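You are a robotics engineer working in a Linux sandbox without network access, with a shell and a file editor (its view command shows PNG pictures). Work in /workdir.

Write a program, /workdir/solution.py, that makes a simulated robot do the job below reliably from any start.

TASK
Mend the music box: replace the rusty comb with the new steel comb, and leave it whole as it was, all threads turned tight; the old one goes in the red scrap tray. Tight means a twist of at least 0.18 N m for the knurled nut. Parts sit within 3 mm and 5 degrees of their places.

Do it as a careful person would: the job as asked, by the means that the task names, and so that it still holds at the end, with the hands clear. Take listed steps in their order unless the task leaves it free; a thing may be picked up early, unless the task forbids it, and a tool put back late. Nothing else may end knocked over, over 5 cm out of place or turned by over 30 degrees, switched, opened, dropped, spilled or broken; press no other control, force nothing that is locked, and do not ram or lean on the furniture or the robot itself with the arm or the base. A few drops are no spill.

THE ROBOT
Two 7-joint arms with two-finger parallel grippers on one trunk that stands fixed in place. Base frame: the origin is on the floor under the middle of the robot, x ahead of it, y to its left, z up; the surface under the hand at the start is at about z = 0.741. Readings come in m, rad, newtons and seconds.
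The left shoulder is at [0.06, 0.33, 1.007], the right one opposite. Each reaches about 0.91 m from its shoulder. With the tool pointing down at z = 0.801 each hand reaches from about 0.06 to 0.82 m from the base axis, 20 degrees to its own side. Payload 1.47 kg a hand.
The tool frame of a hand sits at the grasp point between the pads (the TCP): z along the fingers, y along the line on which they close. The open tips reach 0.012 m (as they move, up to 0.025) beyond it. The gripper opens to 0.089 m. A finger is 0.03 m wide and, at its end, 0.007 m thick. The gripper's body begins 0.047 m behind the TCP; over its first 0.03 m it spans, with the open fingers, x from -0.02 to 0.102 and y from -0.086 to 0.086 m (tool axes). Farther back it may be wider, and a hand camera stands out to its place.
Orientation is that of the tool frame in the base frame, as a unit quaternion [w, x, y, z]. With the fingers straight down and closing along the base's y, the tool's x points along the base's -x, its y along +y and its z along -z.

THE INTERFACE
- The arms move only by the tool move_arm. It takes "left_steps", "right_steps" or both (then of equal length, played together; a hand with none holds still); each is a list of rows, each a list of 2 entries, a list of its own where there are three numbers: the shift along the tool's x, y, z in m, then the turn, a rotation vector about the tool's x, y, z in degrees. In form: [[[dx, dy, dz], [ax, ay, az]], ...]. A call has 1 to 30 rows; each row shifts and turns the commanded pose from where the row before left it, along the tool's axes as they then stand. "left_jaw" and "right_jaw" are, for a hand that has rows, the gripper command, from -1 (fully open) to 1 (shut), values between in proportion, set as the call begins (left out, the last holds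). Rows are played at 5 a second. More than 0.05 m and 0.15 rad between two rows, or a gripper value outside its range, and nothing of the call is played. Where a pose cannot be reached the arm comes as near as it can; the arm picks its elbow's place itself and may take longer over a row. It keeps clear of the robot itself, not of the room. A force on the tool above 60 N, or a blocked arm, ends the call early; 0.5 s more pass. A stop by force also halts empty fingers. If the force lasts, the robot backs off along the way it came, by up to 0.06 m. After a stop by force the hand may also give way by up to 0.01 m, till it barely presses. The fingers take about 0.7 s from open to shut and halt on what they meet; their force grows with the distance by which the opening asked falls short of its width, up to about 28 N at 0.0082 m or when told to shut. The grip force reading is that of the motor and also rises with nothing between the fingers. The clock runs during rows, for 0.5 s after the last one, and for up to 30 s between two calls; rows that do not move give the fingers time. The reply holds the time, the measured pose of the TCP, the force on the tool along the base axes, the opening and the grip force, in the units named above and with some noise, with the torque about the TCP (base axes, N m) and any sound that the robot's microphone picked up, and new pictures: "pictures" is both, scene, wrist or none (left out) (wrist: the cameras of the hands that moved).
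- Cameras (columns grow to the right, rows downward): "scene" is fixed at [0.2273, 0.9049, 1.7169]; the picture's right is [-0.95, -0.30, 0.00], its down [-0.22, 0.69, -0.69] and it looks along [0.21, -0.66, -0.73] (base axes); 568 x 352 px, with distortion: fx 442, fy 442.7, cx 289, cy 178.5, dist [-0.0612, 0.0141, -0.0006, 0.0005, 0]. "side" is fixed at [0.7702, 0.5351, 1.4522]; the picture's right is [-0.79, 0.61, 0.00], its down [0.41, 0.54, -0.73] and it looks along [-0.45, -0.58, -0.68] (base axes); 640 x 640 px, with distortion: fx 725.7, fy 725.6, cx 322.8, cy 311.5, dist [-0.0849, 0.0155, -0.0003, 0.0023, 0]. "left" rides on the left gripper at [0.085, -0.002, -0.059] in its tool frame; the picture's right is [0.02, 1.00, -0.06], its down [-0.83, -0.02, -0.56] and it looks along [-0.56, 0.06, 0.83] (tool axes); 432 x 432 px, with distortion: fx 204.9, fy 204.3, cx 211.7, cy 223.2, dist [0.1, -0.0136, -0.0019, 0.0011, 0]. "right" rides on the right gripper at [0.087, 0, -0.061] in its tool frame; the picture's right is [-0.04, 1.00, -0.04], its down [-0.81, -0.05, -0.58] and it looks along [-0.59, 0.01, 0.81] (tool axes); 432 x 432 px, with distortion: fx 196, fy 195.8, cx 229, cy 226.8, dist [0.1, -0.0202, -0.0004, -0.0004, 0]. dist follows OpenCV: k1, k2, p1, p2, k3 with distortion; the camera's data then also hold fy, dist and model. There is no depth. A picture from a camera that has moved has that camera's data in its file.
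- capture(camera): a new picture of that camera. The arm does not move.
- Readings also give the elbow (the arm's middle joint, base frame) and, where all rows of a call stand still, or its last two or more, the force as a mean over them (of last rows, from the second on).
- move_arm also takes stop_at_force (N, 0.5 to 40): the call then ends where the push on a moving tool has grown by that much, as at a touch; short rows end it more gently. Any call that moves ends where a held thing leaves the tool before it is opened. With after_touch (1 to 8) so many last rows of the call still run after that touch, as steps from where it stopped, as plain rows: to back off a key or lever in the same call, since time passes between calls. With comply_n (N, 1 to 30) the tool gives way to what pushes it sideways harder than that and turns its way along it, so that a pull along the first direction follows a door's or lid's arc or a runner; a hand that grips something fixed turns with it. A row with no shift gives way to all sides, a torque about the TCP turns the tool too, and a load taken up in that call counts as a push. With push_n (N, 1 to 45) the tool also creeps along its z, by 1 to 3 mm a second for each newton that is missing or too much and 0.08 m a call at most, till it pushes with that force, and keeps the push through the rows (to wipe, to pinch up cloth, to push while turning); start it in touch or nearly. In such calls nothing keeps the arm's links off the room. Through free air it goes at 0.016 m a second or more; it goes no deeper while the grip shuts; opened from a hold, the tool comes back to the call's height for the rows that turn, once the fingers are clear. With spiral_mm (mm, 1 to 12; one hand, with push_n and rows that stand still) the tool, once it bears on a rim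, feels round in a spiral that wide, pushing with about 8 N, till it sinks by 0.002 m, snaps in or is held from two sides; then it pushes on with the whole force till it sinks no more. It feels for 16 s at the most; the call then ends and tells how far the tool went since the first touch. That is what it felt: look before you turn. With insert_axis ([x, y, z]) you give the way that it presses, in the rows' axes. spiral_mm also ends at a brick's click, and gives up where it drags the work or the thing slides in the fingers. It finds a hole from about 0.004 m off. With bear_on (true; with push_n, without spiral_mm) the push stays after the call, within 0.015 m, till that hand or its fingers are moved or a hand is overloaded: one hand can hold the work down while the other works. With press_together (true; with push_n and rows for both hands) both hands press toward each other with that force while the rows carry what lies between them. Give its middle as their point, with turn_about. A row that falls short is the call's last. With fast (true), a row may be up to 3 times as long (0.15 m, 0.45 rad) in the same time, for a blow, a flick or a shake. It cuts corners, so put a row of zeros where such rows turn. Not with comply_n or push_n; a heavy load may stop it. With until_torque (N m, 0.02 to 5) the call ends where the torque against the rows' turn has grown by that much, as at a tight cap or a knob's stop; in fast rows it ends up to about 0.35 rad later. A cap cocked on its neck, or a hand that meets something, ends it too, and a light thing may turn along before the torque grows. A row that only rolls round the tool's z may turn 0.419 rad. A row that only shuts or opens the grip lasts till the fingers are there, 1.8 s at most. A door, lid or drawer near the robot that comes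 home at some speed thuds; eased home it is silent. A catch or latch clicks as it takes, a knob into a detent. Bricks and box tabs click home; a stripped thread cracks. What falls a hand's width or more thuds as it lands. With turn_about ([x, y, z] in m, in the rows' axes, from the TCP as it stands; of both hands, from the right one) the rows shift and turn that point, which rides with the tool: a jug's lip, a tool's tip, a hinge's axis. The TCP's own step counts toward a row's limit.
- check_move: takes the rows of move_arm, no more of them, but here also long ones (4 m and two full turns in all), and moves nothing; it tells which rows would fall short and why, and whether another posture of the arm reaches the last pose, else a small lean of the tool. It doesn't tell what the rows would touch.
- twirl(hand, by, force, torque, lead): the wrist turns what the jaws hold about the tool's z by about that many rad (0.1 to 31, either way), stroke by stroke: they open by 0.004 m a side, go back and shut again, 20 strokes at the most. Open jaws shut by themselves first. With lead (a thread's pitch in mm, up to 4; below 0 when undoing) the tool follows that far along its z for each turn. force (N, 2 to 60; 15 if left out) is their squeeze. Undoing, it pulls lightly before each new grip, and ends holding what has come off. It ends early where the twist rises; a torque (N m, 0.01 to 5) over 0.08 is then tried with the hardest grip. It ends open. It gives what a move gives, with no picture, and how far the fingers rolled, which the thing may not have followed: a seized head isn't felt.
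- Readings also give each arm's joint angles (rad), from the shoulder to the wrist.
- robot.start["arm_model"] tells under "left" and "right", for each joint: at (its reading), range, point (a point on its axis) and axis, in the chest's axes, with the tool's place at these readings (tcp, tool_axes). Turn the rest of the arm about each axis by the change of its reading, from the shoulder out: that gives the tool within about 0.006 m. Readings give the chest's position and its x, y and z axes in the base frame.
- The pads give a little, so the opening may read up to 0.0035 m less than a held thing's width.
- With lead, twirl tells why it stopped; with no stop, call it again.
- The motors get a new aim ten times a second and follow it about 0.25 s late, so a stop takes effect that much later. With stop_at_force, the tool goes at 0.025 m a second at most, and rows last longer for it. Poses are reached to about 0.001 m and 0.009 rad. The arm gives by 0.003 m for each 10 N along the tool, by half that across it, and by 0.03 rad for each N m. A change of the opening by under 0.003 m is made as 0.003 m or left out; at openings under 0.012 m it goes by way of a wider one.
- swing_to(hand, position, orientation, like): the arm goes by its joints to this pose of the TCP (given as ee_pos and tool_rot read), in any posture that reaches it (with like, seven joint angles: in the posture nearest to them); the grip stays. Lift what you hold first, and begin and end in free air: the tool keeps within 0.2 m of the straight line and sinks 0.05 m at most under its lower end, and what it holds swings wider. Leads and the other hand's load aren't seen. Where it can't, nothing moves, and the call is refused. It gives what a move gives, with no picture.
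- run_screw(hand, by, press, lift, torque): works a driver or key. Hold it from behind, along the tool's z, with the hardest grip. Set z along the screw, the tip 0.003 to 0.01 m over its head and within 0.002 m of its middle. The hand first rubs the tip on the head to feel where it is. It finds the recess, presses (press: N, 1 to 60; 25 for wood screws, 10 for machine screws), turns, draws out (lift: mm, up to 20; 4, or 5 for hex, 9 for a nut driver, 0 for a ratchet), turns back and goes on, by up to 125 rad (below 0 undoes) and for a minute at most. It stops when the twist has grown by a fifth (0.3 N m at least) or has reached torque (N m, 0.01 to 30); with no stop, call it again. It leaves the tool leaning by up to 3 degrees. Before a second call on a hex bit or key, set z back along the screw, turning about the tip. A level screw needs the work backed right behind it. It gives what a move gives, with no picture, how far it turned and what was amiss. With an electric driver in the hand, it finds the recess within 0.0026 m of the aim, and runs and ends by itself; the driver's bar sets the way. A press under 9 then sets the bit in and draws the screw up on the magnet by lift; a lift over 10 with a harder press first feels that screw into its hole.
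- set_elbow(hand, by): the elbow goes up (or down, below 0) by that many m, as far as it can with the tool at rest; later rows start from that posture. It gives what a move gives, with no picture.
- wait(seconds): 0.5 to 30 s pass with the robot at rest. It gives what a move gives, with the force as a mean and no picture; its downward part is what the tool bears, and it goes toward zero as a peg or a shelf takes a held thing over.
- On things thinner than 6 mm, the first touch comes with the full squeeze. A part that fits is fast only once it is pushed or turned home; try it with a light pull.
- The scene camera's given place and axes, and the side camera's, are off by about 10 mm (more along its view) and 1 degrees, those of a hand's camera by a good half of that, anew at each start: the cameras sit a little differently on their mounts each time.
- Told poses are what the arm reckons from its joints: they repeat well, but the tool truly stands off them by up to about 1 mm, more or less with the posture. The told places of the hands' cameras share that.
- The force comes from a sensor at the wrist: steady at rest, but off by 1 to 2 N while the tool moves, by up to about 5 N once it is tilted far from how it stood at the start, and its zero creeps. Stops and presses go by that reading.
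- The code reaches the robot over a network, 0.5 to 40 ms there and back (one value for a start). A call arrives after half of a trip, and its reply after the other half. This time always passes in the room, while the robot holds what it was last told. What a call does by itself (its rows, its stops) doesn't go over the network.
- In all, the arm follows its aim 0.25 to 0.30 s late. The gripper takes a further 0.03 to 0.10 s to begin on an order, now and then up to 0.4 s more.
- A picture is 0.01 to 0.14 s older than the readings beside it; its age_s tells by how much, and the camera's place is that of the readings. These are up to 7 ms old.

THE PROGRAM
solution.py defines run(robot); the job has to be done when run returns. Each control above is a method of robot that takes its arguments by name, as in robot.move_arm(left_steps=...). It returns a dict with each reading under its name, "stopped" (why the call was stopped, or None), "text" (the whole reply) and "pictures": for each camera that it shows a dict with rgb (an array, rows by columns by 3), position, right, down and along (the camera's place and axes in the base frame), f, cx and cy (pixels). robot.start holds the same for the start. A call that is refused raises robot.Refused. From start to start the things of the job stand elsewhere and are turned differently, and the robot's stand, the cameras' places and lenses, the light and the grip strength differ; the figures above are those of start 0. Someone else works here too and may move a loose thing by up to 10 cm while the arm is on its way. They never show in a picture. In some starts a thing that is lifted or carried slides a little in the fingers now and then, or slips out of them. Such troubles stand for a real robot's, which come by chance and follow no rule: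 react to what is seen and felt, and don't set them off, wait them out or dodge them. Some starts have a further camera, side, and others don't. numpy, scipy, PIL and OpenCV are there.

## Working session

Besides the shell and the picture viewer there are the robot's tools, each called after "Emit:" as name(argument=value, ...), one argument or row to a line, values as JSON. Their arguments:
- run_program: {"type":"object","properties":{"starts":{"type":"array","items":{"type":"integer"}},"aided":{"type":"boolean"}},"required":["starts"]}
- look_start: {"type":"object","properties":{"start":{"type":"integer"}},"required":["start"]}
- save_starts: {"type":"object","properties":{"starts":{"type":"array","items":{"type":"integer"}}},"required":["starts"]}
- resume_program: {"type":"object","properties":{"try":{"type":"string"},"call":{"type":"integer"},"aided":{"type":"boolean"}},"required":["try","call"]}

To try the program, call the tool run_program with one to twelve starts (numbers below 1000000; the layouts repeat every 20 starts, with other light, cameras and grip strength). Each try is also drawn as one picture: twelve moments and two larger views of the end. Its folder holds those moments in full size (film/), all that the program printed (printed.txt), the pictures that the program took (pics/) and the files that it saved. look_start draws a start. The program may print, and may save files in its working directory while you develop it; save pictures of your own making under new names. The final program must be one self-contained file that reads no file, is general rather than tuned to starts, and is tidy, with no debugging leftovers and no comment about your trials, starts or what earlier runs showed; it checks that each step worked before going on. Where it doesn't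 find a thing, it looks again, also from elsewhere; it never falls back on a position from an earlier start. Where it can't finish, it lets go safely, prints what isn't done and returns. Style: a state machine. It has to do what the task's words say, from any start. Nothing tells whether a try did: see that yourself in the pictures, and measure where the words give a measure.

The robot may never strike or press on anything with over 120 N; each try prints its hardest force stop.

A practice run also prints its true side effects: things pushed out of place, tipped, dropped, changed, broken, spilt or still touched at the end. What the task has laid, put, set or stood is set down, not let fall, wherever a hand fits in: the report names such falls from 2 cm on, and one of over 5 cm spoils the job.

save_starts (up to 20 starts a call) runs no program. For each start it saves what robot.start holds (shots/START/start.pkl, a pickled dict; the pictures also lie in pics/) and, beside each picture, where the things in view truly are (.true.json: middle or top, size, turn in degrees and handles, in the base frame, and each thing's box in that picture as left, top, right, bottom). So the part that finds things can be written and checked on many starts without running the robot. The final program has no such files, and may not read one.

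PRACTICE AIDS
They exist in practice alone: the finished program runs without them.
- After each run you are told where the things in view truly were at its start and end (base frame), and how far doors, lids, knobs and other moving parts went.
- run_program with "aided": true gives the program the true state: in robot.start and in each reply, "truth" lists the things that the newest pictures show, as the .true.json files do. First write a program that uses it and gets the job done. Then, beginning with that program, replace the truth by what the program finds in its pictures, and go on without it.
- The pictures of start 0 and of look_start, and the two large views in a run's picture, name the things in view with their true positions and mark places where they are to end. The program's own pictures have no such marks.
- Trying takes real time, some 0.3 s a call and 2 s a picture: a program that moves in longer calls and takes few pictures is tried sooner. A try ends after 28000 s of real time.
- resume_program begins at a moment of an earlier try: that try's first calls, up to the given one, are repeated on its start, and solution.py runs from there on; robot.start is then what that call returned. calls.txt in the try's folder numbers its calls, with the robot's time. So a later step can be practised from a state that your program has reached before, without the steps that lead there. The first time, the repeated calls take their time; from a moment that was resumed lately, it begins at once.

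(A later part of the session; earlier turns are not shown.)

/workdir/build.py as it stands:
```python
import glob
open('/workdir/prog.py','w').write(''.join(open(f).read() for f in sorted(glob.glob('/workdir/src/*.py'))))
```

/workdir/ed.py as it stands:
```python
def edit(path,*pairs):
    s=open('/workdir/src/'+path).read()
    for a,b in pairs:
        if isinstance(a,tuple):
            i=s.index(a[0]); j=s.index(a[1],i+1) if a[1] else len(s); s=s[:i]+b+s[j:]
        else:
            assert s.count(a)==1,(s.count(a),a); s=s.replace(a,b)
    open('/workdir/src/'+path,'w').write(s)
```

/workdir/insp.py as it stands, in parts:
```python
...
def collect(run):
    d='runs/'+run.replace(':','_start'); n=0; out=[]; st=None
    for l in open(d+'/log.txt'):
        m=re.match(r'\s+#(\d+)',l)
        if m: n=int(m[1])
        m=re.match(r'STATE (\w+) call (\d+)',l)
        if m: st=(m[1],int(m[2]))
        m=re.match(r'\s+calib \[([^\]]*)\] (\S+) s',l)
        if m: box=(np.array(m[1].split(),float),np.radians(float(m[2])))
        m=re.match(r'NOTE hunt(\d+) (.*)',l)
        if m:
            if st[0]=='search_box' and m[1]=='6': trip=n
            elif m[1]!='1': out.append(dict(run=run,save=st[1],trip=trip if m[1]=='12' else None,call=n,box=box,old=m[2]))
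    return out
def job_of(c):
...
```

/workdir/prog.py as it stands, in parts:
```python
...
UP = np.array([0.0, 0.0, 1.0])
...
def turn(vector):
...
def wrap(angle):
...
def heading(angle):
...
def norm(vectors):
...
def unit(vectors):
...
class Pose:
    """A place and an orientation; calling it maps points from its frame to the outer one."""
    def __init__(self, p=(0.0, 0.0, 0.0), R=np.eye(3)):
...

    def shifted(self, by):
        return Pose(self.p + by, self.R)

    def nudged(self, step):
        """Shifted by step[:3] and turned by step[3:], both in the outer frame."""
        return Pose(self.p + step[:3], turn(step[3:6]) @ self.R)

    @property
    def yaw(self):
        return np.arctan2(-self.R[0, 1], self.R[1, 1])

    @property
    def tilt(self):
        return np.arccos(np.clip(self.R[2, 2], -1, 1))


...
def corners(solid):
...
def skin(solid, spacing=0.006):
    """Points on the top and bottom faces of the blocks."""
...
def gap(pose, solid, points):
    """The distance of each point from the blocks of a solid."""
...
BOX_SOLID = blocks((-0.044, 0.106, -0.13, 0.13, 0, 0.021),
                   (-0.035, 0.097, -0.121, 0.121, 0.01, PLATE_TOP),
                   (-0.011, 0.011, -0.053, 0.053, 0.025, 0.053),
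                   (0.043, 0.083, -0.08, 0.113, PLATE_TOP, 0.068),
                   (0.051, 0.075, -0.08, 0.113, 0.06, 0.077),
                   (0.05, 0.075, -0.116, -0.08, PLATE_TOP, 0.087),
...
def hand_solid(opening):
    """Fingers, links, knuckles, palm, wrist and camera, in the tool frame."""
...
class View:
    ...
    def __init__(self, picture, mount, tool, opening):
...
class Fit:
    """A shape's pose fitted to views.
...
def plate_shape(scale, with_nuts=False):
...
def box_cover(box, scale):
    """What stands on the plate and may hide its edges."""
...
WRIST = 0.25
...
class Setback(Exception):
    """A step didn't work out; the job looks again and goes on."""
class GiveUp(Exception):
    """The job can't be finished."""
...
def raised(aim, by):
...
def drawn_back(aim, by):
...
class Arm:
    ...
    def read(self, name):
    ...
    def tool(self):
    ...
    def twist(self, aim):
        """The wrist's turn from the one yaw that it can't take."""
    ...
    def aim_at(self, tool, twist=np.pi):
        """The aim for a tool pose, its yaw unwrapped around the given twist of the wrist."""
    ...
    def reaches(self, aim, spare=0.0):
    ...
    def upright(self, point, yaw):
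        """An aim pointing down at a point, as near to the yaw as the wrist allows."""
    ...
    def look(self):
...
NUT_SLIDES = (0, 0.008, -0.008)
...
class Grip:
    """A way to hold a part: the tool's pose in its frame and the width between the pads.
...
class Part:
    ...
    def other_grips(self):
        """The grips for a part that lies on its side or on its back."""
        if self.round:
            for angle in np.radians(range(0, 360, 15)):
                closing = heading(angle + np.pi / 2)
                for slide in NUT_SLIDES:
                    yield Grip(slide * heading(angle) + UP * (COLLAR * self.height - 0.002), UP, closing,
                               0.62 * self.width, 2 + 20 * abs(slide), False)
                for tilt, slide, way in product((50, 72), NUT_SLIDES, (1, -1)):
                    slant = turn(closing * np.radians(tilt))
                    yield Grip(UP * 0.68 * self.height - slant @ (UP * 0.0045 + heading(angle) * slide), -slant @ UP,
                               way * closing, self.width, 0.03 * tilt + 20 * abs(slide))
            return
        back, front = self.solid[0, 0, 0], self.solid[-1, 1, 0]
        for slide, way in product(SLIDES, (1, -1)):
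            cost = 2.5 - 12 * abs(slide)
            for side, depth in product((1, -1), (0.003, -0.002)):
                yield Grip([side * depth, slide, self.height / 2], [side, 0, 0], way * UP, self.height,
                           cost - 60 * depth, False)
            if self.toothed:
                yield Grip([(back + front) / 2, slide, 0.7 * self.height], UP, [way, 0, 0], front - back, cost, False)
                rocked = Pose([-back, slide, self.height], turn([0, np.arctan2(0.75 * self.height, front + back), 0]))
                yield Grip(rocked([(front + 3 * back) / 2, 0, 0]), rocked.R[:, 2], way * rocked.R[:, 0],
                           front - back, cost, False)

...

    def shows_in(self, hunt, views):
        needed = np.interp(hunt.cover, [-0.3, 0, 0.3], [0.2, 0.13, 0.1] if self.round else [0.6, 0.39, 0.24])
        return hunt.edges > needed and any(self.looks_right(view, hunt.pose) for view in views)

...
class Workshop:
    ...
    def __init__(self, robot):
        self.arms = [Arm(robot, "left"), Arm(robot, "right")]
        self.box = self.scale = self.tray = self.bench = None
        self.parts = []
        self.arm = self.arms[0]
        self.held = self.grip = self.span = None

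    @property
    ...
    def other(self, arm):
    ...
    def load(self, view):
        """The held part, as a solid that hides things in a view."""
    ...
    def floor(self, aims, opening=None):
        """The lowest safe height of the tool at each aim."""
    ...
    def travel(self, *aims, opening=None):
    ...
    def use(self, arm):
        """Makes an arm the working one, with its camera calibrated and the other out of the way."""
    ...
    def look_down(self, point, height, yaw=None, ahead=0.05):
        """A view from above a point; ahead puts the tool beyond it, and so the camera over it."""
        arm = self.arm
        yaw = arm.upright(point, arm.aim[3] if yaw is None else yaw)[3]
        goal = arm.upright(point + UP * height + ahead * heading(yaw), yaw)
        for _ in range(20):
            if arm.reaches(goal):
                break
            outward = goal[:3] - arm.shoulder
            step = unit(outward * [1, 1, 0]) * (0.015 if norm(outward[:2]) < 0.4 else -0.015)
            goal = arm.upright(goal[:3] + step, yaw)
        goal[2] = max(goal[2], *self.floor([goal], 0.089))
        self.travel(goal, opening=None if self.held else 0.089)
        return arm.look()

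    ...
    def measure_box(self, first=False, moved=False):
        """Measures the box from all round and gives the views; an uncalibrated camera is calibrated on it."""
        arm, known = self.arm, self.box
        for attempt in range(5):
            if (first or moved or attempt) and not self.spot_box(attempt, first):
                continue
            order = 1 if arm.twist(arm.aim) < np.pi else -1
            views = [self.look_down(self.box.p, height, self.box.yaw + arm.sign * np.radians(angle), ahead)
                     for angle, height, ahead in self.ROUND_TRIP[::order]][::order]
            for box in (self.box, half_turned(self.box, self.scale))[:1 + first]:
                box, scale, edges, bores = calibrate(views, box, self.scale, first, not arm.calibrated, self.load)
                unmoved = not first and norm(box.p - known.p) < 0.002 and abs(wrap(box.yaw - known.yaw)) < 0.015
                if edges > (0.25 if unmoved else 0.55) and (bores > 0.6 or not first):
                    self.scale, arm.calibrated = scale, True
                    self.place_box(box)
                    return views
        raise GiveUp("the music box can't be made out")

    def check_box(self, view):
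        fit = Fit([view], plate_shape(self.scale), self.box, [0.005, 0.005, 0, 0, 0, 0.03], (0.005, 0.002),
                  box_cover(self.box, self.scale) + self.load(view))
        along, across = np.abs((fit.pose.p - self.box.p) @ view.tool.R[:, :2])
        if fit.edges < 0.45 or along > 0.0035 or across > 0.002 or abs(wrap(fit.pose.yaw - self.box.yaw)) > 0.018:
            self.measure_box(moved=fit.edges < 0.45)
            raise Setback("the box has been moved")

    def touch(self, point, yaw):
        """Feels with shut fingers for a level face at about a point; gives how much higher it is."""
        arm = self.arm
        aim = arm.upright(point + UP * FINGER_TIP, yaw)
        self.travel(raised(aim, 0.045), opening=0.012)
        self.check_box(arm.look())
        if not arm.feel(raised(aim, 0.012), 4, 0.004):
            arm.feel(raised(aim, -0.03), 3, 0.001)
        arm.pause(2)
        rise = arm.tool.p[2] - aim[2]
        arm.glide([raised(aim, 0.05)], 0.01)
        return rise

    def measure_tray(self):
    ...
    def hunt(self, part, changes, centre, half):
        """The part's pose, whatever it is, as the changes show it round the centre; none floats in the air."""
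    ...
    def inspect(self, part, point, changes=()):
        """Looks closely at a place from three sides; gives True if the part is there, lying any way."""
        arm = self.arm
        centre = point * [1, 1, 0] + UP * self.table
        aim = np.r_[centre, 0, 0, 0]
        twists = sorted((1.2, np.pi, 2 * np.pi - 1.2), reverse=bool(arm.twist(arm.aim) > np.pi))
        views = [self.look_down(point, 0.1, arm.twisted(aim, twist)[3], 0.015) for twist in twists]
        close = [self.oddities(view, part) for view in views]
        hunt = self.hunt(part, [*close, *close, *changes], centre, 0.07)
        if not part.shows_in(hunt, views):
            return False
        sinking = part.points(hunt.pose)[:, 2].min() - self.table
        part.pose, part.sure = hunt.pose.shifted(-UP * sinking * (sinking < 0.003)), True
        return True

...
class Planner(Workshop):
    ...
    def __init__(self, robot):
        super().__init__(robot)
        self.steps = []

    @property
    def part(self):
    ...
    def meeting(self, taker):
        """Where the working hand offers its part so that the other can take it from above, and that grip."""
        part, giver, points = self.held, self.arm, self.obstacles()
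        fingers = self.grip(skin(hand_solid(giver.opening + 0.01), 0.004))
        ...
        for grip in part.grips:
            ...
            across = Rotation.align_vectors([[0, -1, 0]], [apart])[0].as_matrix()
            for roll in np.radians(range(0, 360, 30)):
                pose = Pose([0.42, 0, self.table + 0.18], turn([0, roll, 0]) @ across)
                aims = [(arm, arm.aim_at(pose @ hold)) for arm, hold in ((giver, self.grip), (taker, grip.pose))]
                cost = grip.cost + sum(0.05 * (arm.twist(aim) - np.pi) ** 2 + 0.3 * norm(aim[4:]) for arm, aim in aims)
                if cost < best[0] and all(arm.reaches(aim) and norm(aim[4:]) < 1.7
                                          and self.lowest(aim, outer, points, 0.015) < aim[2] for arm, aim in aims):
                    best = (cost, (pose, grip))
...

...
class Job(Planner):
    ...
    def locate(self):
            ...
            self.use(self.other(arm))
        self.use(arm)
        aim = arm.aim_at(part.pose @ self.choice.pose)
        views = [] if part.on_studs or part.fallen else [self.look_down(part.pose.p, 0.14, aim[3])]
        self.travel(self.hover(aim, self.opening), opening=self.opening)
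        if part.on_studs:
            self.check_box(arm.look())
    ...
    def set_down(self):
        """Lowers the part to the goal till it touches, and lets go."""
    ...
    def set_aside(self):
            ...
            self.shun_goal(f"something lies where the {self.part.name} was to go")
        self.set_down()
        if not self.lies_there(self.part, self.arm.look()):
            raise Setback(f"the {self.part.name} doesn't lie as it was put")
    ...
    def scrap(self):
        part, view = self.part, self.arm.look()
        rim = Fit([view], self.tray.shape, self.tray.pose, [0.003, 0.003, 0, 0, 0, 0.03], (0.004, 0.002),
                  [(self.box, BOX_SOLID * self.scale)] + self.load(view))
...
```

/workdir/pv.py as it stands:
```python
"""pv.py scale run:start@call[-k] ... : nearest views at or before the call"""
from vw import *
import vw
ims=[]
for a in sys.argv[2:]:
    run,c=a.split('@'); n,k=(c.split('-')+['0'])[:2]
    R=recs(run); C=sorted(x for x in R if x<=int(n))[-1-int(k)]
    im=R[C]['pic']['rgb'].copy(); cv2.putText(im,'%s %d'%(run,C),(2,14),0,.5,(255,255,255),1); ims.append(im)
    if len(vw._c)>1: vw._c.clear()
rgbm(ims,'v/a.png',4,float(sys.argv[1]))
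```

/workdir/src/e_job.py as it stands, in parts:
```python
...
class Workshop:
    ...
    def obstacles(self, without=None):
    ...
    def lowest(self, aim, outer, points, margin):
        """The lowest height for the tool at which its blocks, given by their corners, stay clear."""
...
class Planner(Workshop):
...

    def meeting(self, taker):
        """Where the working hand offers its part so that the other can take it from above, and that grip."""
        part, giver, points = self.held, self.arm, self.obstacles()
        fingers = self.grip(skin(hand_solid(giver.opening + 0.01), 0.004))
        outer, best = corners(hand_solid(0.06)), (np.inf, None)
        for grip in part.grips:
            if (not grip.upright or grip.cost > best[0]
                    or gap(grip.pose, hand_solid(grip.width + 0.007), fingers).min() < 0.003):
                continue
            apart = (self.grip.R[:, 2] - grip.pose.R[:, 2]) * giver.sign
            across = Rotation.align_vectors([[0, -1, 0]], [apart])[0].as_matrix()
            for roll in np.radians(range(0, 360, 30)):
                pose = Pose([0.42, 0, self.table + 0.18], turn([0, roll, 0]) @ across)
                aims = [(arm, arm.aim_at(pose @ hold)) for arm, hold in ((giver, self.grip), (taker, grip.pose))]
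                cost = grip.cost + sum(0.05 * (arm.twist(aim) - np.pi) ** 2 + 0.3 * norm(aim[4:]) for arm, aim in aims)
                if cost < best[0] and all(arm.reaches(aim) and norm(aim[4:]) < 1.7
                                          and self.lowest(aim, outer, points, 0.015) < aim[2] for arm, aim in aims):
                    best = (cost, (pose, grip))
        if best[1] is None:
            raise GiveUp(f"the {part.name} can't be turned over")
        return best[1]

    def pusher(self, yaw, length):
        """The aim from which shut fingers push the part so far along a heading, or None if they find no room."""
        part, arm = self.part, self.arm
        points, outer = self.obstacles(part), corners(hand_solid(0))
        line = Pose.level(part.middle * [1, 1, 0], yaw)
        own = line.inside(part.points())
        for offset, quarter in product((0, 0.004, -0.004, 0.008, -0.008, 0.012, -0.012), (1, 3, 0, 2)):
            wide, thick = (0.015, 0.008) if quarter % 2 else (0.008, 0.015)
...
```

```bash
cd /workdir && python3 - <<'E'
from ed import edit
edit('d_world.py',
('''                               way * closing, self.width, 0.03 * tilt + 20 * abs(slide))
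''','''                               way * closing, self.width, 0.03 * tilt + 20 * abs(slide))
                for slide, way in product(NUT_SLIDES, (1, -1)):
                    yield Grip(UP * self.height / 2 + slide * closing, heading(angle), way * UP, self.height,
                               3.5 + 20 * abs(slide))
'''),
('''    def shows_in(self, hunt, views):
''','''    def shows_in(self, hunt, views, rigour=1.0):
'''),
('return hunt.edges > needed and','return hunt.edges > rigour * needed and'))
edit('a_geom.py',
('''    @property
    def yaw(self):''','''    def near(self, other, distance, angle):
        return norm(self.p - other.p) < distance and abs(wrap(self.yaw - other.yaw)) < angle

    @property
    def yaw(self):'''))
edit('e_job.py',
('''        self.arm = self.arms[0]
        self.held = self.grip = self.span = None
''','''        self.arm = self.witness = self.arms[0]
        self.held = self.grip = self.span = None
        self.setbacks = 0
'''),
('''        super().__init__(robot)
        self.setbacks = 0
''','''        super().__init__(robot)
'''),
(('''        for _ in range(20):
            if arm.reaches(goal):''','''        self.travel(goal, opening=None'''),'''        for _ in range(20):
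            lifted = raised(goal, max(self.floor([goal], 0.089)[0] - goal[2], 0))
            if arm.reaches(lifted):
                break
            outward = goal[:3] - arm.shoulder
            step = unit(outward * [1, 1, 0]) * (0.015 if norm(outward[:2]) < 0.4 else -0.015)
            goal = arm.upright(goal[:3] + step, yaw)
'''),
('self.travel(goal, opening=None if self.held','self.travel(lifted, opening=None if self.held'),
('''                unmoved = not first and norm(box.p - known.p) < 0.002 and abs(wrap(box.yaw - known.yaw)) < 0.015
''','''                unmoved = not first and box.near(known, 0.002, 0.025)
'''),
('''                    self.scale, arm.calibrated = scale, True
''','''                    self.scale, self.witness, arm.calibrated = scale, arm, True
'''),
(('''    def check_box(self, view):''','''    def touch('''),'''    def check_box(self):
        """Looks whether the box still stands as it did; in doubt it is measured again."""
        aim, opening, known, view = self.arm.aim, self.arm.opening, self.box, self.arm.look()
        fit = Fit([view], plate_shape(self.scale), known, [0.005, 0.005, 0, 0, 0, 0.03], (0.005, 0.002),
                  box_cover(known, self.scale) + self.load(view))
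        along, across = np.abs((fit.pose.p - known.p) @ view.tool.R[:, :2])
        if fit.edges < 0.45 or along > 0.0035 or across > 0.002 or abs(wrap(fit.pose.yaw - known.yaw)) > 0.018:
            self.measure_box(moved=fit.edges < 0.45)
            if not self.box.near(known, 0.001, 0.008):
                raise Setback("the box has been moved")
            self.travel(aim, opening=None if self.held else opening)

'''),
('''        self.travel(raised(aim, 0.045), opening=0.012)
        self.check_box(arm.look())
''','''        self.travel(raised(aim, 0.045), opening=0.012)
        self.check_box()
'''),
('''        self.use(arm)
        aim = arm.aim_at(part.pose @ self.choice.pose)
''','''        self.use(arm)
        if part.on_studs and self.witness is not arm:
            self.measure_box()
        aim = arm.aim_at(part.pose @ self.choice.pose)
'''),
('''            self.check_box(arm.look())
        elif''','''            self.check_box()
        elif'''),
('''        self.check_box(arm.look())
        self.regrip''','''        self.check_box()
        self.regrip'''),
('if not part.shows_in(hunt, views):','if not part.shows_in(hunt, views, 0.9 if self.setbacks < 6 else 0.5):'),
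('''                pose = Pose([0.42, 0, self.table + 0.18], turn([0, roll, 0]) @ across)
''','''                pose = Pose([x, 0, self.table + 0.18], turn([0, roll, 0]) @ across)
'''),
('for roll in np.radians(range(0, 360, 30)):','for roll, x in product(np.radians(range(0, 360, 30)) + self.setbacks, (0.44, 0.5)):'),
('''                if cost < best[0] and all(arm.reaches(aim) and norm(aim[4:]) < 1.7
''','''                if cost < best[0] and all(arm.reaches(aim) and arm.reaches(drawn_back(aim, 0.1)) and norm(aim[4:]) < 1.7
'''),
(('''        part, view = self.part, self.arm.look()
        rim =''','''        self.set_down()
        self.lies_there'''),'''        part, above, known, view = self.part, self.arm.aim, self.tray.pose, self.arm.look()
        rim = Fit([view], self.tray.shape, known, [0.003, 0.003, 0, 0, 0, 0.03], (0.004, 0.002),
                  [(self.box, BOX_SOLID * self.scale)] + self.load(view))
        if rim.edges < 0.45 or norm(rim.pose.p - known.p) > 0.004:
            self.measure_tray()
            if not self.tray.pose.near(known, 0.008, 0.1):
                raise Setback("the tray has been moved")
            self.travel(above)
'''))
E
python3 build.py; awk 'length>120' prog.py; grep -h -A3 "STATE scrap" runs/02[5-7]_*/log.txt runs/016_*/log.txt | grep " fit " | sed -E 's/.* d (.*) h.*/\1/' | tr -s ' ' | tr '\n' ';' | cut -c1-1500; cat > t30.py <<'E'
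from insp import *
import re
for d in sorted(glob.glob('runs/02[67]_*')):
    cs=re.findall(r'STATE hand_over call (\d+)',open(d+'/log.txt').read())[:2]
    for c in cs:
        j=job_of(dict(run=d[5:].replace('_start',':'),save=int(c))); t=j.other(j.arm)
        try:
            pose,g=j.meeting(t); a=t.aim_at(pose@g.pose); b=j.arm.aim_at(pose@j.grip)
            w=lambda arm,a:(norm((drawn_back(a,WRIST)[:3]-arm.shoulder)[:2]).round(2),(drawn_back(a,WRIST)[2]-arm.shoulder[2]).round(2))
            print(d[-6:],j.part.name,pose.p[0],'lean %.1f %.1f'%(norm(a[4:]),norm(b[4:])),'wrist %.2f %.2f  %.2f %.2f'%(*w(t,drawn_back(a,.1)),*w(j.arm,b)))
        except GiveUp as e: print(d,c,e)
E
python3 t30.py
```

```text
[0.3 1.9 0. ] e 0.75;[-0.3 0.7 0. ] e 0.84;[-3.2 -0.1 0. ] e 0.33;[ 0. -0. 0.] e 0.83;[0.4 1.7 0. ] e 0.58;[-0.8 2.8 0. ] e 0.64;[-0.2 0.7 0. ] e 0.79;[0.3 2.5 0. ] e 0.71;[-0.1 2.6 0. ] e 0.76;[0.4 1.1 0. ] e 0.81;[0.9 1.8 0. ] e 0.77;[ 0.6 -1.2 0. ] e 0.82;[-0.1 -0.4 0. ] e 0.81;[ 0.6 -1.2 0. ] e 0.82;[2.8 0.8 0. ] e 0.35;[ 3.3 -0. 0. ] e 0.29;[ 2.4 -0.1 0. ] e 0.39;[3.2 0.4 0. ] e 0.30;[ 3. -0.4 0. ] e 0.37;[ 3.1 -0.3 0. ] e 0.42;[ 2.9 -0.4 0. ] e 0.43;[ 3.2 -0.3 0. ] e 0.40;[ 3.1 -0.4 0. ] e 0.42;[ 3.1 -0.1 0. ] e 0.43;[ 3.1 -0.3 0. ] e 0.45;[ 3.6 -0.2 0. ] e 0.39;[ 2.9 -0.3 0. ] e 0.43;[3.5 0.1 0. ] e 0.37;[-0.6 -1.8 0. ] e 0.78;[-0.1 0.7 0. ] e 0.84;[-0.4 0.6 0. ] e 0.82;[0.3 1.8 0. ] e 0.81;[0.2 0.7 0. ] e 0.83;[0.1 1.1 0. ] e 0.74;[0.9 1.4 0. ] e 0.62;[1. 1.4 0. ] e 0.74;
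art122 left nut 0.5 lean 1.6 1.6 wrist 0.44 -0.08  0.44 -0.08
art123 left nut 0.5 lean 1.6 1.6 wrist 0.44 -0.08  0.44 -0.08
art123 rusty comb 0.44 lean 1.6 1.6 wrist 0.38 -0.08  0.42 -0.06
art126 left nut 0.44 lean 1.6 1.6 wrist 0.38 -0.10  0.38 -0.10
art128 left nut 0.5 lean 1.6 1.6 wrist 0.44 -0.08  0.45 -0.08
art128 right nut 0.5 lean 1.6 1.6 wrist 0.44 -0.08  0.44 -0.08
art130 left nut 0.5 lean 1.6 1.6 wrist 0.44 -0.09  0.44 -0.09
art130 rusty comb 0.5 lean 0.8 0.8 wrist 0.49 0.17  0.53 0.09
art135 right nut 0.5 lean 1.6 1.6 wrist 0.44 -0.09  0.44 -0.09
art135 rusty comb 0.5 lean 1.6 1.6 wrist 0.44 -0.09  0.48 -0.10
art120 right nut 0.5 lean 1.6 1.6 wrist 0.44 -0.09  0.44 -0.09
art121 right nut 0.44 lean 1.6 1.6 wrist 0.38 -0.09  0.38 -0.09
art122 left nut 0.5 lean 1.6 1.6 wrist 0.44 -0.08  0.44 -0.08
art124 left nut 0.5 lean 1.6 1.6 wrist 0.44 -0.09  0.44 -0.09
art128 right nut 0.5 lean 1.6 1.6 wrist 0.44 -0.08  0.44 -0.08
runs/027_start133 247 the clamp bar can't be turned over
runs/027_start133 260 the clamp bar can't be turned over
```

```bash
cd /workdir && python3 - <<'E'
from ed import edit
edit('e_job.py',
(('''    def meeting(self, taker):''','''    def pusher('''),'''    def meeting(self, taker):
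        """Where the working hand offers its part so that the other can take it from above, and that grip."""
        part, giver, points = self.held, self.arm, self.obstacles()
        fingers, outer = self.grip(skin(hand_solid(giver.opening + 0.01), 0.004)), corners(hand_solid(0.06))
        grips = [grip for grip in part.grips if grip.pose.tilt > 3
                 and gap(grip.pose, hand_solid(grip.width + 0.007), fingers).min() > 0.003]

        def possible(arm, aim):
            return (arm.reaches(aim) and arm.reaches(drawn_back(aim, 0.1)) and norm(aim[4:]) < 1.7
                    and self.lowest(aim, outer, points, 0.015) < aim[2])

        for skew in product((0, 0.5, -0.5), (0,), (0, 0.5, -0.5)):
            best = (np.inf, None)
            for grip, roll, x in product(grips, np.radians(range(0, 360, 30)) + self.setbacks, (0.44, 0.5)):
                if grip.cost > best[0]:
                    break
                apart = (self.grip.R[:, 2] - grip.pose.R[:, 2]) * giver.sign
                across = Rotation.align_vectors([[0, -1, 0]], [apart])[0].as_matrix()
                pose = Pose([x, 0, self.table + 0.18], turn(skew) @ turn([0, roll, 0]) @ across)
                aims = [(arm, arm.aim_at(pose @ hold)) for arm, hold in ((giver, self.grip), (taker, grip.pose))]
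                cost = grip.cost + 2 * x + sum(0.05 * (arm.twist(aim) - np.pi) ** 2 + 0.3 * norm(aim[4:])
                                               for arm, aim in aims)
                if cost < best[0] and all(possible(*pair) for pair in aims):
                    best = (cost, (pose, grip))
            if best[1]:
                return best[1]
        raise GiveUp(f"the {part.name} can't be turned over")

'''))
E
python3 build.py; sed -i 's/^import re/import re,time/; s/        try:/        t0=time.time()\n        try:/; s/\*w(j.arm,b)))/*w(j.arm,b)),"%.1fs"%(time.time()-t0))/; s/02\[67\]/027/' t30.py; python3 t30.py
```

```text
art120 right nut 0.44 lean 1.6 1.6 wrist 0.38 -0.09  0.38 -0.09 1.9s
art121 right nut 0.44 lean 1.6 1.6 wrist 0.38 -0.09  0.38 -0.09 1.6s
art122 left nut 0.44 lean 1.6 1.6 wrist 0.38 -0.08  0.38 -0.08 1.5s
art124 left nut 0.44 lean 1.6 1.6 wrist 0.38 -0.09  0.38 -0.09 1.5s
art128 right nut 0.44 lean 1.6 1.6 wrist 0.38 -0.08  0.38 -0.08 1.6s
art133 clamp bar 0.44 lean 1.1 1.1 wrist 0.33 0.08  0.29 0.06 0.4s
art133 clamp bar 0.44 lean 1.1 1.1 wrist 0.33 0.07  0.29 0.06 0.3s
```

```bash
cd /workdir
cp drop_route.py solution.py; cp prog.py v3_prog.py
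```

```text
(no output)
```

Emit:
run_program(
  starts=[140,141,143,145,146,147,149,151,152,154,156,158],
  aided=true,
)

```text
start 140: the program ran to its end; ended at 1515 s after 481 calls; force stops 0; side effects: none; picture: runs/028_start140/film.png
truly, at the start (base frame, m): cylinder music box middle [0.435, 0.052, 0.787], turned -74.0 degrees; steel comb middle [0.318, 0.243, 0.747], turned -75.0 degrees; brass clamp bar middle [0.405, 0.044, 0.815], turned -74.0 degrees; knurled nut middle [0.395, 0.078, 0.829], turned 66.0 degrees; knurled nut middle [0.415, 0.009, 0.83], turned -101.0 degrees; rusty comb middle [0.421, 0.048, 0.803], turned -74.0 degrees; red scrap tray top [0.442, -0.266, 0.745], turned -87.0 degrees; red scrap tray middle [0.442, -0.266, 0.751], turned -87.0 degrees; leaflet middle [0.713, -0.015, 0.87], turned -103.0 degrees
truly, at the end (base frame, m): cylinder music box middle [0.435, 0.052, 0.787], turned -74.0 degrees; steel comb middle [0.318, 0.243, 0.747], turned -74.0 degrees; brass clamp bar middle [0.385, 0.364, 0.746], turned -15.0 degrees; knurled nut middle [0.476, -0.385, 0.749], turned -168.0 degrees; knurled nut middle [0.411, 0.29, 0.749], turned -79.0 degrees; rusty comb middle [0.444, 0.057, 0.785], turned -72.0 degrees; red scrap tray top [0.442, -0.266, 0.745], turned -87.0 degrees; red scrap tray middle [0.442, -0.266, 0.751], turned -87.0 degrees; grooved post middle [0.321, -0.787, 0.783], turned -91.0 degrees
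rusty comb into the tray, steel comb onto the studs, clamp b

start 141: the program ran to its end; ended at 1589 s after 476 calls; force stops 0; side effects: none; picture: runs/028_start141/film.png
truly, at the start (base frame, m): cylinder music box middle [0.357, 0.003, 0.785], turned -106.0 degrees; steel comb middle [0.541, 0.128, 0.748], turned 25.0 degrees; brass clamp bar middle [0.328, 0.011, 0.811], turned -106.0 degrees; knurled nut middle [0.338, 0.044, 0.826], turned 168.0 degrees; knurled nut middle [0.319, -0.021, 0.824], turned -106.0 degrees; rusty comb middle [0.344, 0.007, 0.801], turned -106.0 degrees; red scrap tray top [0.436, -0.254, 0.746], turned -98.0 degrees; red scrap tray middle [0.436, -0.254, 0.753], turned -98.0 degrees; leaflet middle [0.738, -0.007, 0.884], turned -99.0 degrees; round polish tin middle [0.778, -0.452, 0.757], turned 73.0 degrees
truly, at the end (base frame, m): cylinder music box middle [0.354, 0.004, 0.785], turned -107.0 degrees; steel comb middle [0.541, 0.128, 0.748], turned 25.0 degrees; brass clamp bar middle [0.215, 0.076, 0.746], turned -166.0 degrees; knurled nut middle [0.324, -0.234, 0.75], turned -166.0 degrees; knurled nut middle [0.185, 0.11, 0.059], turned 171.0 degrees; rusty comb middle [0.341, 0.008, 0.801], turned -107.0 degrees; red scrap tray top [0.436, -0.254, 0.746], turned -98.0 degrees; red scrap tray middle [0.436, -0.254, 0.753], turned -98.0 degrees
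right nut aside, clamp bar aside, rusty comb into the tray,

start 143: the program ran to its end; ended at 2882 s after 947 calls; force stops 0; side effects: none; picture: runs/028_start143/film.png
truly, at the start (base frame, m): cylinder music box middle [0.485, 0.034, 0.791], turned -88.0 degrees; steel comb middle [0.565, 0.326, 0.751], turned -80.0 degrees; brass clamp bar middle [0.452, 0.033, 0.819], turned -88.0 degrees; knurled nut middle [0.451, 0.07, 0.833], turned 161.0 degrees; knurled nut middle [0.454, -0.003, 0.833], turned -88.0 degrees; rusty comb middle [0.47, 0.034, 0.808], turned -88.0 degrees; red scrap tray top [0.417, -0.309, 0.748], turned -83.0 degrees; red scrap tray middle [0.417, -0.309, 0.755], turned -83.0 degrees; leaflet middle [0.73, -0.026, 0.876], turned -93.0 degrees
truly, at the end (base frame, m): cylinder music box middle [0.483, 0.035, 0.791], turned -88.0 degrees; steel comb middle [0.469, 0.034, 0.808], turned -88.0 degrees; brass clamp bar middle [0.451, 0.034, 0.819], turned 92.0 degrees; knurled nut middle [0.45, 0.07, 0.833], turned -119.0 degrees; knurled nut middle [0.452, -0.003, 0.833], turned 17.0 degrees; rusty comb middle [0.423, -0.307, 0.755], turned -83.0 degrees; red scrap tray top [0.418, -0.309, 0.748], turned -83.0 degrees; red scrap tray middle [0.418, -0.309, 0.755], turned -83.0 degrees
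 right nut has to be gripped afresh|The music box is mended.

start 145: the program ran to its end; ended at 3288 s after 1058 calls; force stops 0; side effects: none; picture: runs/028_start145/film.png
truly, at the start (base frame, m): cylinder music box middle [0.417, -0.021, 0.783], turned -25.0 degrees; steel comb middle [0.462, 0.202, 0.743], turned 179.0 degrees; brass clamp bar middle [0.404, -0.05, 0.811], turned -25.0 degrees; knurled nut middle [0.372, -0.035, 0.824], turned -25.0 degrees; knurled nut middle [0.437, -0.065, 0.824], turned -25.0 degrees; rusty comb middle [0.411, -0.035, 0.799], turned -25.0 degrees; red scrap tray top [0.452, -0.303, 0.741], turned -95.0 degrees; red scrap tray middle [0.452, -0.303, 0.748], turned -95.0 degrees; round polish tin middle [0.702, -0.416, 0.751], turned -77.0 degrees; leaflet middle [0.684, 0.052, 0.86], turned -89.0 degrees
truly, at the end (base frame, m): cylinder music box middle [0.417, -0.021, 0.783], turned -25.0 degrees; steel comb middle [0.411, -0.035, 0.799], turned -25.0 degrees; brass clamp bar middle [0.404, -0.05, 0.81], turned 155.0 degrees; knurled nut middle [0.371, -0.035, 0.824], turned 120.0 degrees; knurled nut middle [0.436, -0.065, 0.824], turned 141.0 degrees; rusty comb middle [0.456, -0.303, 0.747], turned -94.0 degrees; red scrap tray top [0.452, -0.303, 0.741], turned -95.0 degrees; red scrap tray middle [0.452, -0.303, 0.748], turned -95.0 degrees
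 right nut has to be gripped afresh|The music box is mended.

start 146: the program ran to its end; ended at 2316 s after 729 calls; force stops 0; side effects: none; picture: runs/028_start146/film.png
truly, at the start (base frame, m): cylinder music box middle [0.313, 0.06, 0.772], turned -91.0 degrees; steel comb middle [0.498, 0.06, 0.736], turned -15.0 degrees; brass clamp bar middle [0.284, 0.06, 0.798], turned -91.0 degrees; knurled nut middle [0.284, 0.093, 0.81], turned -91.0 degrees; knurled nut middle [0.283, 0.027, 0.811], turned 157.0 degrees; rusty comb middle [0.3, 0.06, 0.788], turned -91.0 degrees; red scrap tray top [0.401, -0.296, 0.734], turned -102.0 degrees; red scrap tray middle [0.401, -0.296, 0.742], turned -102.0 degrees; leaflet middle [0.719, 0.0, 0.863], turned -103.0 degrees
truly, at the end (base frame, m): cylinder music box middle [0.311, 0.06, 0.772], turned -91.0 degrees; steel comb middle [0.298, 0.059, 0.788], turned -91.0 degrees; brass clamp bar middle [0.282, 0.06, 0.798], turned 89.0 degrees; knurled nut middle [0.282, 0.093, 0.81], turned 168.0 degrees; knurled nut middle [0.281, 0.027, 0.81], turned 58.0 degrees; rusty comb middle [0.409, -0.3, 0.74], turned -102.0 degrees; red scrap tray top [0.401, -0.296, 0.734], turned -102.0 degrees; red scrap tray middle [0.401, -0.296, 0.742], turned -102.0 degrees
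t has to be gripped afresh|carry: D|The music box is mended.

start 147: the program ran to its end; ended at 2497 s after 879 calls; force stops 0; side effects: none; picture: runs/028_start147/film.png
truly, at the start (base frame, m): cylinder music box middle [0.442, 0.107, 0.785], turned -69.0 degrees; steel comb middle [0.596, 0.231, 0.746], turned -72.0 degrees; brass clamp bar middle [0.413, 0.096, 0.812], turned -69.0 degrees; knurled nut middle [0.4, 0.129, 0.826], turned 131.0 degrees; knurled nut middle [0.425, 0.063, 0.824], turned -69.0 degrees; rusty comb middle [0.428, 0.102, 0.801], turned -69.0 degrees; red scrap tray top [0.55, -0.194, 0.744], turned -97.0 degrees; red scrap tray middle [0.55, -0.194, 0.75], turned -97.0 degrees; leaflet middle [0.79, 0.165, 0.876], turned -84.0 degrees
truly, at the end (base frame, m): cylinder music box middle [0.44, 0.107, 0.785], turned -70.0 degrees; steel comb middle [0.427, 0.101, 0.801], turned -70.0 degrees; brass clamp bar middle [0.411, 0.096, 0.812], turned 110.0 degrees; knurled nut middle [0.399, 0.129, 0.824], turned -167.0 degrees; knurled nut middle [0.423, 0.063, 0.824], turned -132.0 degrees; rusty comb middle [0.554, -0.195, 0.75], turned -96.0 degrees; red scrap tray top [0.552, -0.195, 0.744], turned -97.0 degrees; red scrap tray middle [0.552, -0.195, 0.75], turned -97.0 degrees
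 right nut has to be gripped afresh|The music box is mended.

start 149: the program ran to its end; ended at 1552 s after 477 calls; force stops 0; side effects: none; picture: runs/028_start149/film.png
truly, at the start (base frame, m): cylinder music box middle [0.555, -0.046, 0.782], turned -95.0 degrees; steel comb middle [0.458, 0.195, 0.742], turned -134.0 degrees; brass clamp bar middle [0.523, -0.043, 0.809], turned -95.0 degrees; knurled nut middle [0.526, -0.007, 0.824], turned -81.0 degrees; knurled nut middle [0.52, -0.079, 0.823], turned -95.0 degrees; rusty comb middle [0.54, -0.045, 0.798], turned -95.0 degrees; red scrap tray top [0.46, -0.305, 0.739], turned -85.0 degrees; red scrap tray middle [0.46, -0.305, 0.746], turned -85.0 degrees; leaflet middle [0.818, 0.061, 0.874], turned -87.0 degrees
truly, at the end (base frame, m): cylinder music box middle [0.555, -0.046, 0.782], turned -95.0 degrees; steel comb middle [0.458, 0.195, 0.742], turned -134.0 degrees; brass clamp bar middle [0.523, -0.043, 0.809], turned -95.0 degrees; knurled nut middle [0.534, 0.269, 0.744], turned 121.0 degrees; knurled nut middle [0.576, 0.623, 0.749], turned -91.0 degrees; rusty comb middle [0.54, -0.045, 0.798], turned -95.0 degrees; red scrap tray top [0.46, -0.305, 0.739], turned -85.0 degrees; red scrap tray middle [0.46, -0.305, 0.746], turned -85.0 degrees
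right nut aside, clamp bar aside, rusty comb into the tray,

start 151: the program ran to its end; ended at 3494 s after 1102 calls; force stops 0; side effects: none; picture: runs/028_start151/film.png
truly, at the start (base frame, m): cylinder music box middle [0.552, -0.121, 0.785], turned -138.0 degrees; steel comb middle [0.457, 0.284, 0.746], turned 121.0 degrees; brass clamp bar middle [0.531, -0.098, 0.812], turned -138.0 degrees; knurled nut middle [0.557, -0.074, 0.825], turned -138.0 degrees; knurled nut middle [0.505, -0.122, 0.826], turned 74.0 degrees; rusty comb middle [0.543, -0.11, 0.801], turned -138.0 degrees; red scrap tray top [0.58, -0.355, 0.744], turned -90.0 degrees; red scrap tray middle [0.58, -0.355, 0.751], turned -90.0 degrees; leaflet middle [0.857, -0.018, 0.871], turned -89.0 degrees
truly, at the end (base frame, m): cylinder music box middle [0.551, -0.12, 0.785], turned -138.0 degrees; steel comb middle [0.542, -0.109, 0.801], turned -138.0 degrees; brass clamp bar middle [0.531, -0.097, 0.812], turned -138.0 degrees; knurled nut middle [0.556, -0.073, 0.824], turned 138.0 degrees; knurled nut middle [0.504, -0.12, 0.824], turned 39.0 degrees; rusty comb middle [0.594, -0.369, 0.75], turned -87.0 degrees; red scrap tray top [0.589, -0.376, 0.744], turned -87.0 degrees; red scrap tray middle [0.589, -0.376, 0.751], turned -87.0 degrees; black key middle [0.457, 0.697, 0.753], turned -87.0 degrees
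 right nut has to be gripped afresh|The music box is mended.

start 152: the program ran to its end; ended at 2158 s after 807 calls; force stops 0; side effects: none; picture: runs/028_start152/film.png
truly, at the start (base frame, m): cylinder music box middle [0.57, 0.13, 0.783], turned -111.0 degrees; steel comb middle [0.606, 0.398, 0.745], turned -59.0 degrees; brass clamp bar middle [0.541, 0.14, 0.81], turned -111.0 degrees; knurled nut middle [0.553, 0.173, 0.824], turned -136.0 degrees; knurled nut middle [0.529, 0.108, 0.825], turned -102.0 degrees; rusty comb middle [0.556, 0.135, 0.799], turned -111.0 degrees; red scrap tray top [0.549, -0.157, 0.743], turned -88.0 degrees; red scrap tray middle [0.549, -0.157, 0.749], turned -88.0 degrees; leaflet middle [0.89, 0.058, 0.879], turned -87.0 degrees
truly, at the end (base frame, m): cylinder music box middle [0.569, 0.13, 0.783], turned -111.0 degrees; steel comb middle [0.606, 0.398, 0.745], turned -59.0 degrees; brass clamp bar middle [0.715, 0.396, 0.743], turned -85.0 degrees; knurled nut middle [0.535, 0.38, 0.747], turned -9.0 degrees; knurled nut middle [0.518, 0.456, 0.747], turned 46.0 degrees; rusty comb middle [0.558, -0.158, 0.758], turned -83.0 degrees; red scrap tray top [0.552, -0.181, 0.743], turned -83.0 degrees; grooved post middle [0.43, -0.716, 0.781], turned -92.0 degrees; grooved post middle [0.505, -0.72, 0.781], turned -97.0 degrees
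rusty comb into the tray, steel comb onto the studs, clamp b

start 154: the program ran to its end; ended at 2285 s after 783 calls; force stops 0; side effects: none; picture: runs/028_start154/film.png
truly, at the start (base frame, m): cylinder music box middle [0.459, -0.033, 0.781], turned -105.0 degrees; steel comb middle [0.401, 0.21, 0.742], turned 25.0 degrees; brass clamp bar middle [0.43, -0.025, 0.808], turned -105.0 degrees; knurled nut middle [0.439, 0.009, 0.821], turned 138.0 degrees; knurled nut middle [0.42, -0.059, 0.822], turned 0.0 degrees; rusty comb middle [0.446, -0.029, 0.797], turned -105.0 degrees; red scrap tray top [0.564, -0.273, 0.74], turned -88.0 degrees; red scrap tray middle [0.564, -0.273, 0.747], turned -88.0 degrees
truly, at the end (base frame, m): cylinder music box middle [0.459, -0.033, 0.781], turned -105.0 degrees; steel comb middle [0.446, -0.03, 0.797], turned -105.0 degrees; brass clamp bar middle [0.429, -0.024, 0.808], turned 74.0 degrees; knurled nut middle [0.438, 0.009, 0.82], turned -43.0 degrees; knurled nut middle [0.42, -0.059, 0.82], turned -112.0 degrees; rusty comb middle [0.57, -0.272, 0.746], turned -88.0 degrees; red scrap tray top [0.564, -0.273, 0.74], turned -88.0 degrees; red scrap tray middle [0.564, -0.273, 0.747], turned -88.0 degrees
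 right nut has to be gripped afresh|The music box is mended.

start 156: the program ran to its end; ended at 1273 s after 423 calls; force stops 0; side effects: none; picture: runs/028_start156/film.png
truly, at the start (base frame, m): cylinder music box middle [0.592, 0.078, 0.794], turned -89.0 degrees; steel comb middle [0.652, 0.294, 0.754], turned 50.0 degrees; brass clamp bar middle [0.56, 0.077, 0.822], turned -89.0 degrees; knurled nut middle [0.56, 0.114, 0.836], turned -22.0 degrees; knurled nut middle [0.561, 0.041, 0.836], turned -31.0 degrees; rusty comb middle [0.577, 0.078, 0.811], turned -89.0 degrees; red scrap tray top [0.511, -0.26, 0.752], turned -82.0 degrees; red scrap tray middle [0.511, -0.26, 0.76], turned -82.0 degrees
truly, at the end (base frame, m): cylinder music box middle [0.592, 0.078, 0.794], turned -89.0 degrees; steel comb middle [0.593, 0.073, 0.806], turned -89.0 degrees; brass clamp bar middle [0.534, 0.38, 0.753], turned -5.0 degrees; knurled nut middle [0.444, -0.129, 0.756], turned 25.0 degrees; knurled nut middle [0.549, 0.319, 0.756], turned -143.0 degrees; rusty comb middle [0.516, -0.259, 0.759], turned -81.0 degrees; red scrap tray top [0.511, -0.26, 0.752], turned -82.0 degrees; red scrap tray middle [0.511, -0.26, 0.76], turned -82.0 degrees
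steel comb onto the studs, clamp bar onto the studs, left nu

start 158: the program ran to its end; ended at 1146 s after 320 calls; force stops 0; side effects: none; picture: runs/028_start158/film.png
truly, at the start (base frame, m): cylinder music box middle [0.45, 0.129, 0.79], turned -50.0 degrees; steel comb middle [0.466, 0.447, 0.752], turned 88.0 degrees; brass clamp bar middle [0.427, 0.109, 0.816], turned -50.0 degrees; knurled nut middle [0.405, 0.135, 0.829], turned 94.0 degrees; knurled nut middle [0.449, 0.083, 0.828], turned -50.0 degrees; rusty comb middle [0.439, 0.12, 0.805], turned -50.0 degrees; red scrap tray top [0.507, -0.17, 0.75], turned -75.0 degrees; red scrap tray middle [0.507, -0.17, 0.757], turned -75.0 degrees; leaflet middle [0.711, 0.203, 0.89], turned -89.0 degrees
truly, at the end (base frame, m): cylinder music box middle [0.45, 0.128, 0.79], turned -50.0 degrees; steel comb middle [0.466, 0.447, 0.752], turned 88.0 degrees; brass clamp bar middle [0.42, 0.155, 0.809], turned -61.0 degrees; knurled nut middle [0.356, 0.335, 0.754], turned 47.0 degrees; knurled nut middle [0.385, -0.146, 0.754], turned -171.0 degrees; rusty comb middle [0.439, 0.119, 0.805], turned -50.0 degrees; red scrap tray top [0.507, -0.17, 0.75], turned -75.0 degrees; grooved post middle [0.455, -0.703, 0.785], turned -83.0 degrees; red scrap tray middle [0.507, -0.17, 0.757], turned -75.0 degrees; grooved post middle [0.53, -0.695, 0.785], turned -88.0 degrees
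clamp bar aside, rusty comb into the tray, steel comb onto t
```

```bash
cd /workdir; python3 sm2.py 028 12 | cut -c1-900
```

```text
== start140 drops 4 earlier:  
   LAST: 296 lift: (r) held thing left tool|322 hunt12 [8 1 43] t0 c-.03 e.34 off 34 t0|328 hunt12 [7 1 47] t11 c-.04 e.35 off 36 t0|355 search_table: rusty comb isn't in sight|381 hunt12 [8 1 43] t0 c-.03 e.33 off 34 t0|387 hunt12 [42 2 42] t6 c.00 e.36 off 2 t0|414 search_table: rusty comb isn't in sight|440 hunt12 [8 1 43] t0 c-.03 e.32 off 34 t0|447 hunt12 [8 1 44] t0 c-.04 e.34 off 34 t0|478 search_table: rusty comb isn't in sight|478 NOT DONE .. 478 NOT DONE
== start141 drops 3 earlier: 249 search_table: right nut isn't in sight|285 grasp: right nut isn't between fingers|346 search_table: right nut isn't in sight|377 grasp: right nut isn't between fingers 
   LAST: 416 lift: (l) held thing left tool|442 hunt12 [-111 34 11] t131 c.77 e.03 off 326 t0|448 hunt12 [3 3 75] t180 c.43 e-.02 off 257 t0|473 grasp: right nut isn't between fingers|473 NOT DONE .. 473 NOT DONE
== start143 drops 9 earlier: 445 push: steel comb had to be slid clear|470 push: steel comb had to be slid clear|600 lift: (l) held thing left tool|619 locate: clamp bar isn't where it was 
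   LAST: 859 drop right nut [2 10 82]|881 hunt12 [6 102 46] t0 c.15 e.16 off 1 t0|893 set_aside: right nut regrip|947 The music box is mended. .. 947 The music box is mended.
== start145 drops 9 earlier: 97 grasp: fingers met something on way to left nut|131 grasp: fingers met something on way to left nut|304 push: clamp bar had to be slid clear|613 push: clamp bar had to be slid clear|698 carry: (l) held thing left tool|796 locate: clamp bar isn't where it was 
   LAST: 968 drop right nut [8 -8 108]|992 hunt12 [7 -8 85] t0 c.05 e.16 off 2 t0|1004 set_aside: right nut regrip|1058 The music box is mended. .. 1058 The music box is mended.
== start146 drops 8 earlier:  
   LAST: 670 drop right nut [31 214 15]|692 hunt12 [29 211 6] t0 c.58 e.19 off 2 t0|729 The music box is mended. .. 729 The music box is mended.
== start147 drops 8 earlier: 410 push: steel comb had to be slid clear|618 locate: left nut isn't where it was 
   LAST: 783 drop right nut [- -123 46]|811 hunt12 [6 -149 7] t0 c.47 e.16 off 1 t0|828 set_aside: right nut regrip|879 The music box is mended. .. 879 The music box is mended.
== start149 drops 2 earlier:  
   LAST: 138 drop right nut [ 12 106]|160 hunt12 [39 8 73] t92 c.13 e.14 off 2 t94|160 push|164 push: right nut had to be slid clear|186 hunt12 [32 -22 67] t113 c-.07 e.13 off 341 t0|192 hunt12 [30 -20 71] t98 c-.09 e.14 off 340 t0|232 search_table: right nut isn't in sight|258 hunt12 [32 -23 70] t113 c-.08 e.13 off 343 t0|258 push|261 push: right nut had to be slid clear|288 hunt12 [32 -22 68] t112 c-.08 e.13 off 342 t0|288 push .. 473 NOT DONE
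== start151 drops 8 earlier: 211 unscrew: right nut didn't come off|253 push: right nut had to be slid clear|491 push: rusty comb had to be slid clear|541 scrap: tray has been moved|761 grasp: clamp bar isn't between fingers 
   LAST: 952 drop right nut [1 -123 47]|982 hunt12 [-1 -159 12] t90 c.32 e.15 off 1 t90|994 set_aside: right nut doesn't lie as it was put|1025 hunt12 [41 -197 8] t44 c.43 e.12 off 3 t50|1038 set_aside: right nut regrip|1102 The music box is mended. .. 1102 The music box is mended.
== start152 drops 4 earlier: 189 unscrew: arm fell short of its aim 
   LAST: 339 drop rusty comb [-1 -95 101]|366 hunt12 [36 -137 49] t49 c-.04 e.14 off 76 t0|372 hunt12 [13 -195 4] t0 c.13 e.30 off 2 t0|387 scrap: rusty comb found no level place|395 scrap: rusty comb found no level place|403 scrap: rusty comb found no level place|415 scrap: rusty comb isn't in tray|447 locate: rusty comb isn't where it was|488 grasp: fingers met something on way to rusty comb|527 grasp: fingers met something on way to rusty comb|566 grasp: fingers met something on way to rusty comb|605 grasp: fingers met something on way to rusty comb .. 803 NOT DONE
== start154 drops 8 earlier:  
   LAST: 690 drop right nut [-11 149 47]|712 hunt12 [-10 150 7] t0 c.33 e.14 off 1 t0|732 set_aside: right nut regrip|783 The music box is mended. .. 783 The music box is mended.
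== start156 drops 5 earlier:  
   LAST: 397 drop steel comb [-  104]|419 hunt12 [33 -5 57] t55 c.48 e.31 off 1 t126|419 push|419 steel comb can't be reached|419 NOT DONE .. 419 NOT DONE
== start158 drops 3 earlier: 216 grasp: right nut isn't between fingers 
   LAST: 295 drop clamp bar [45 4 88]|317 hunt12 [24 39 61] t96 c.16 e.33 off 1 t83|317 push|317 clamp bar can't be reached|317 NOT DONE .. 317 NOT DONE
```

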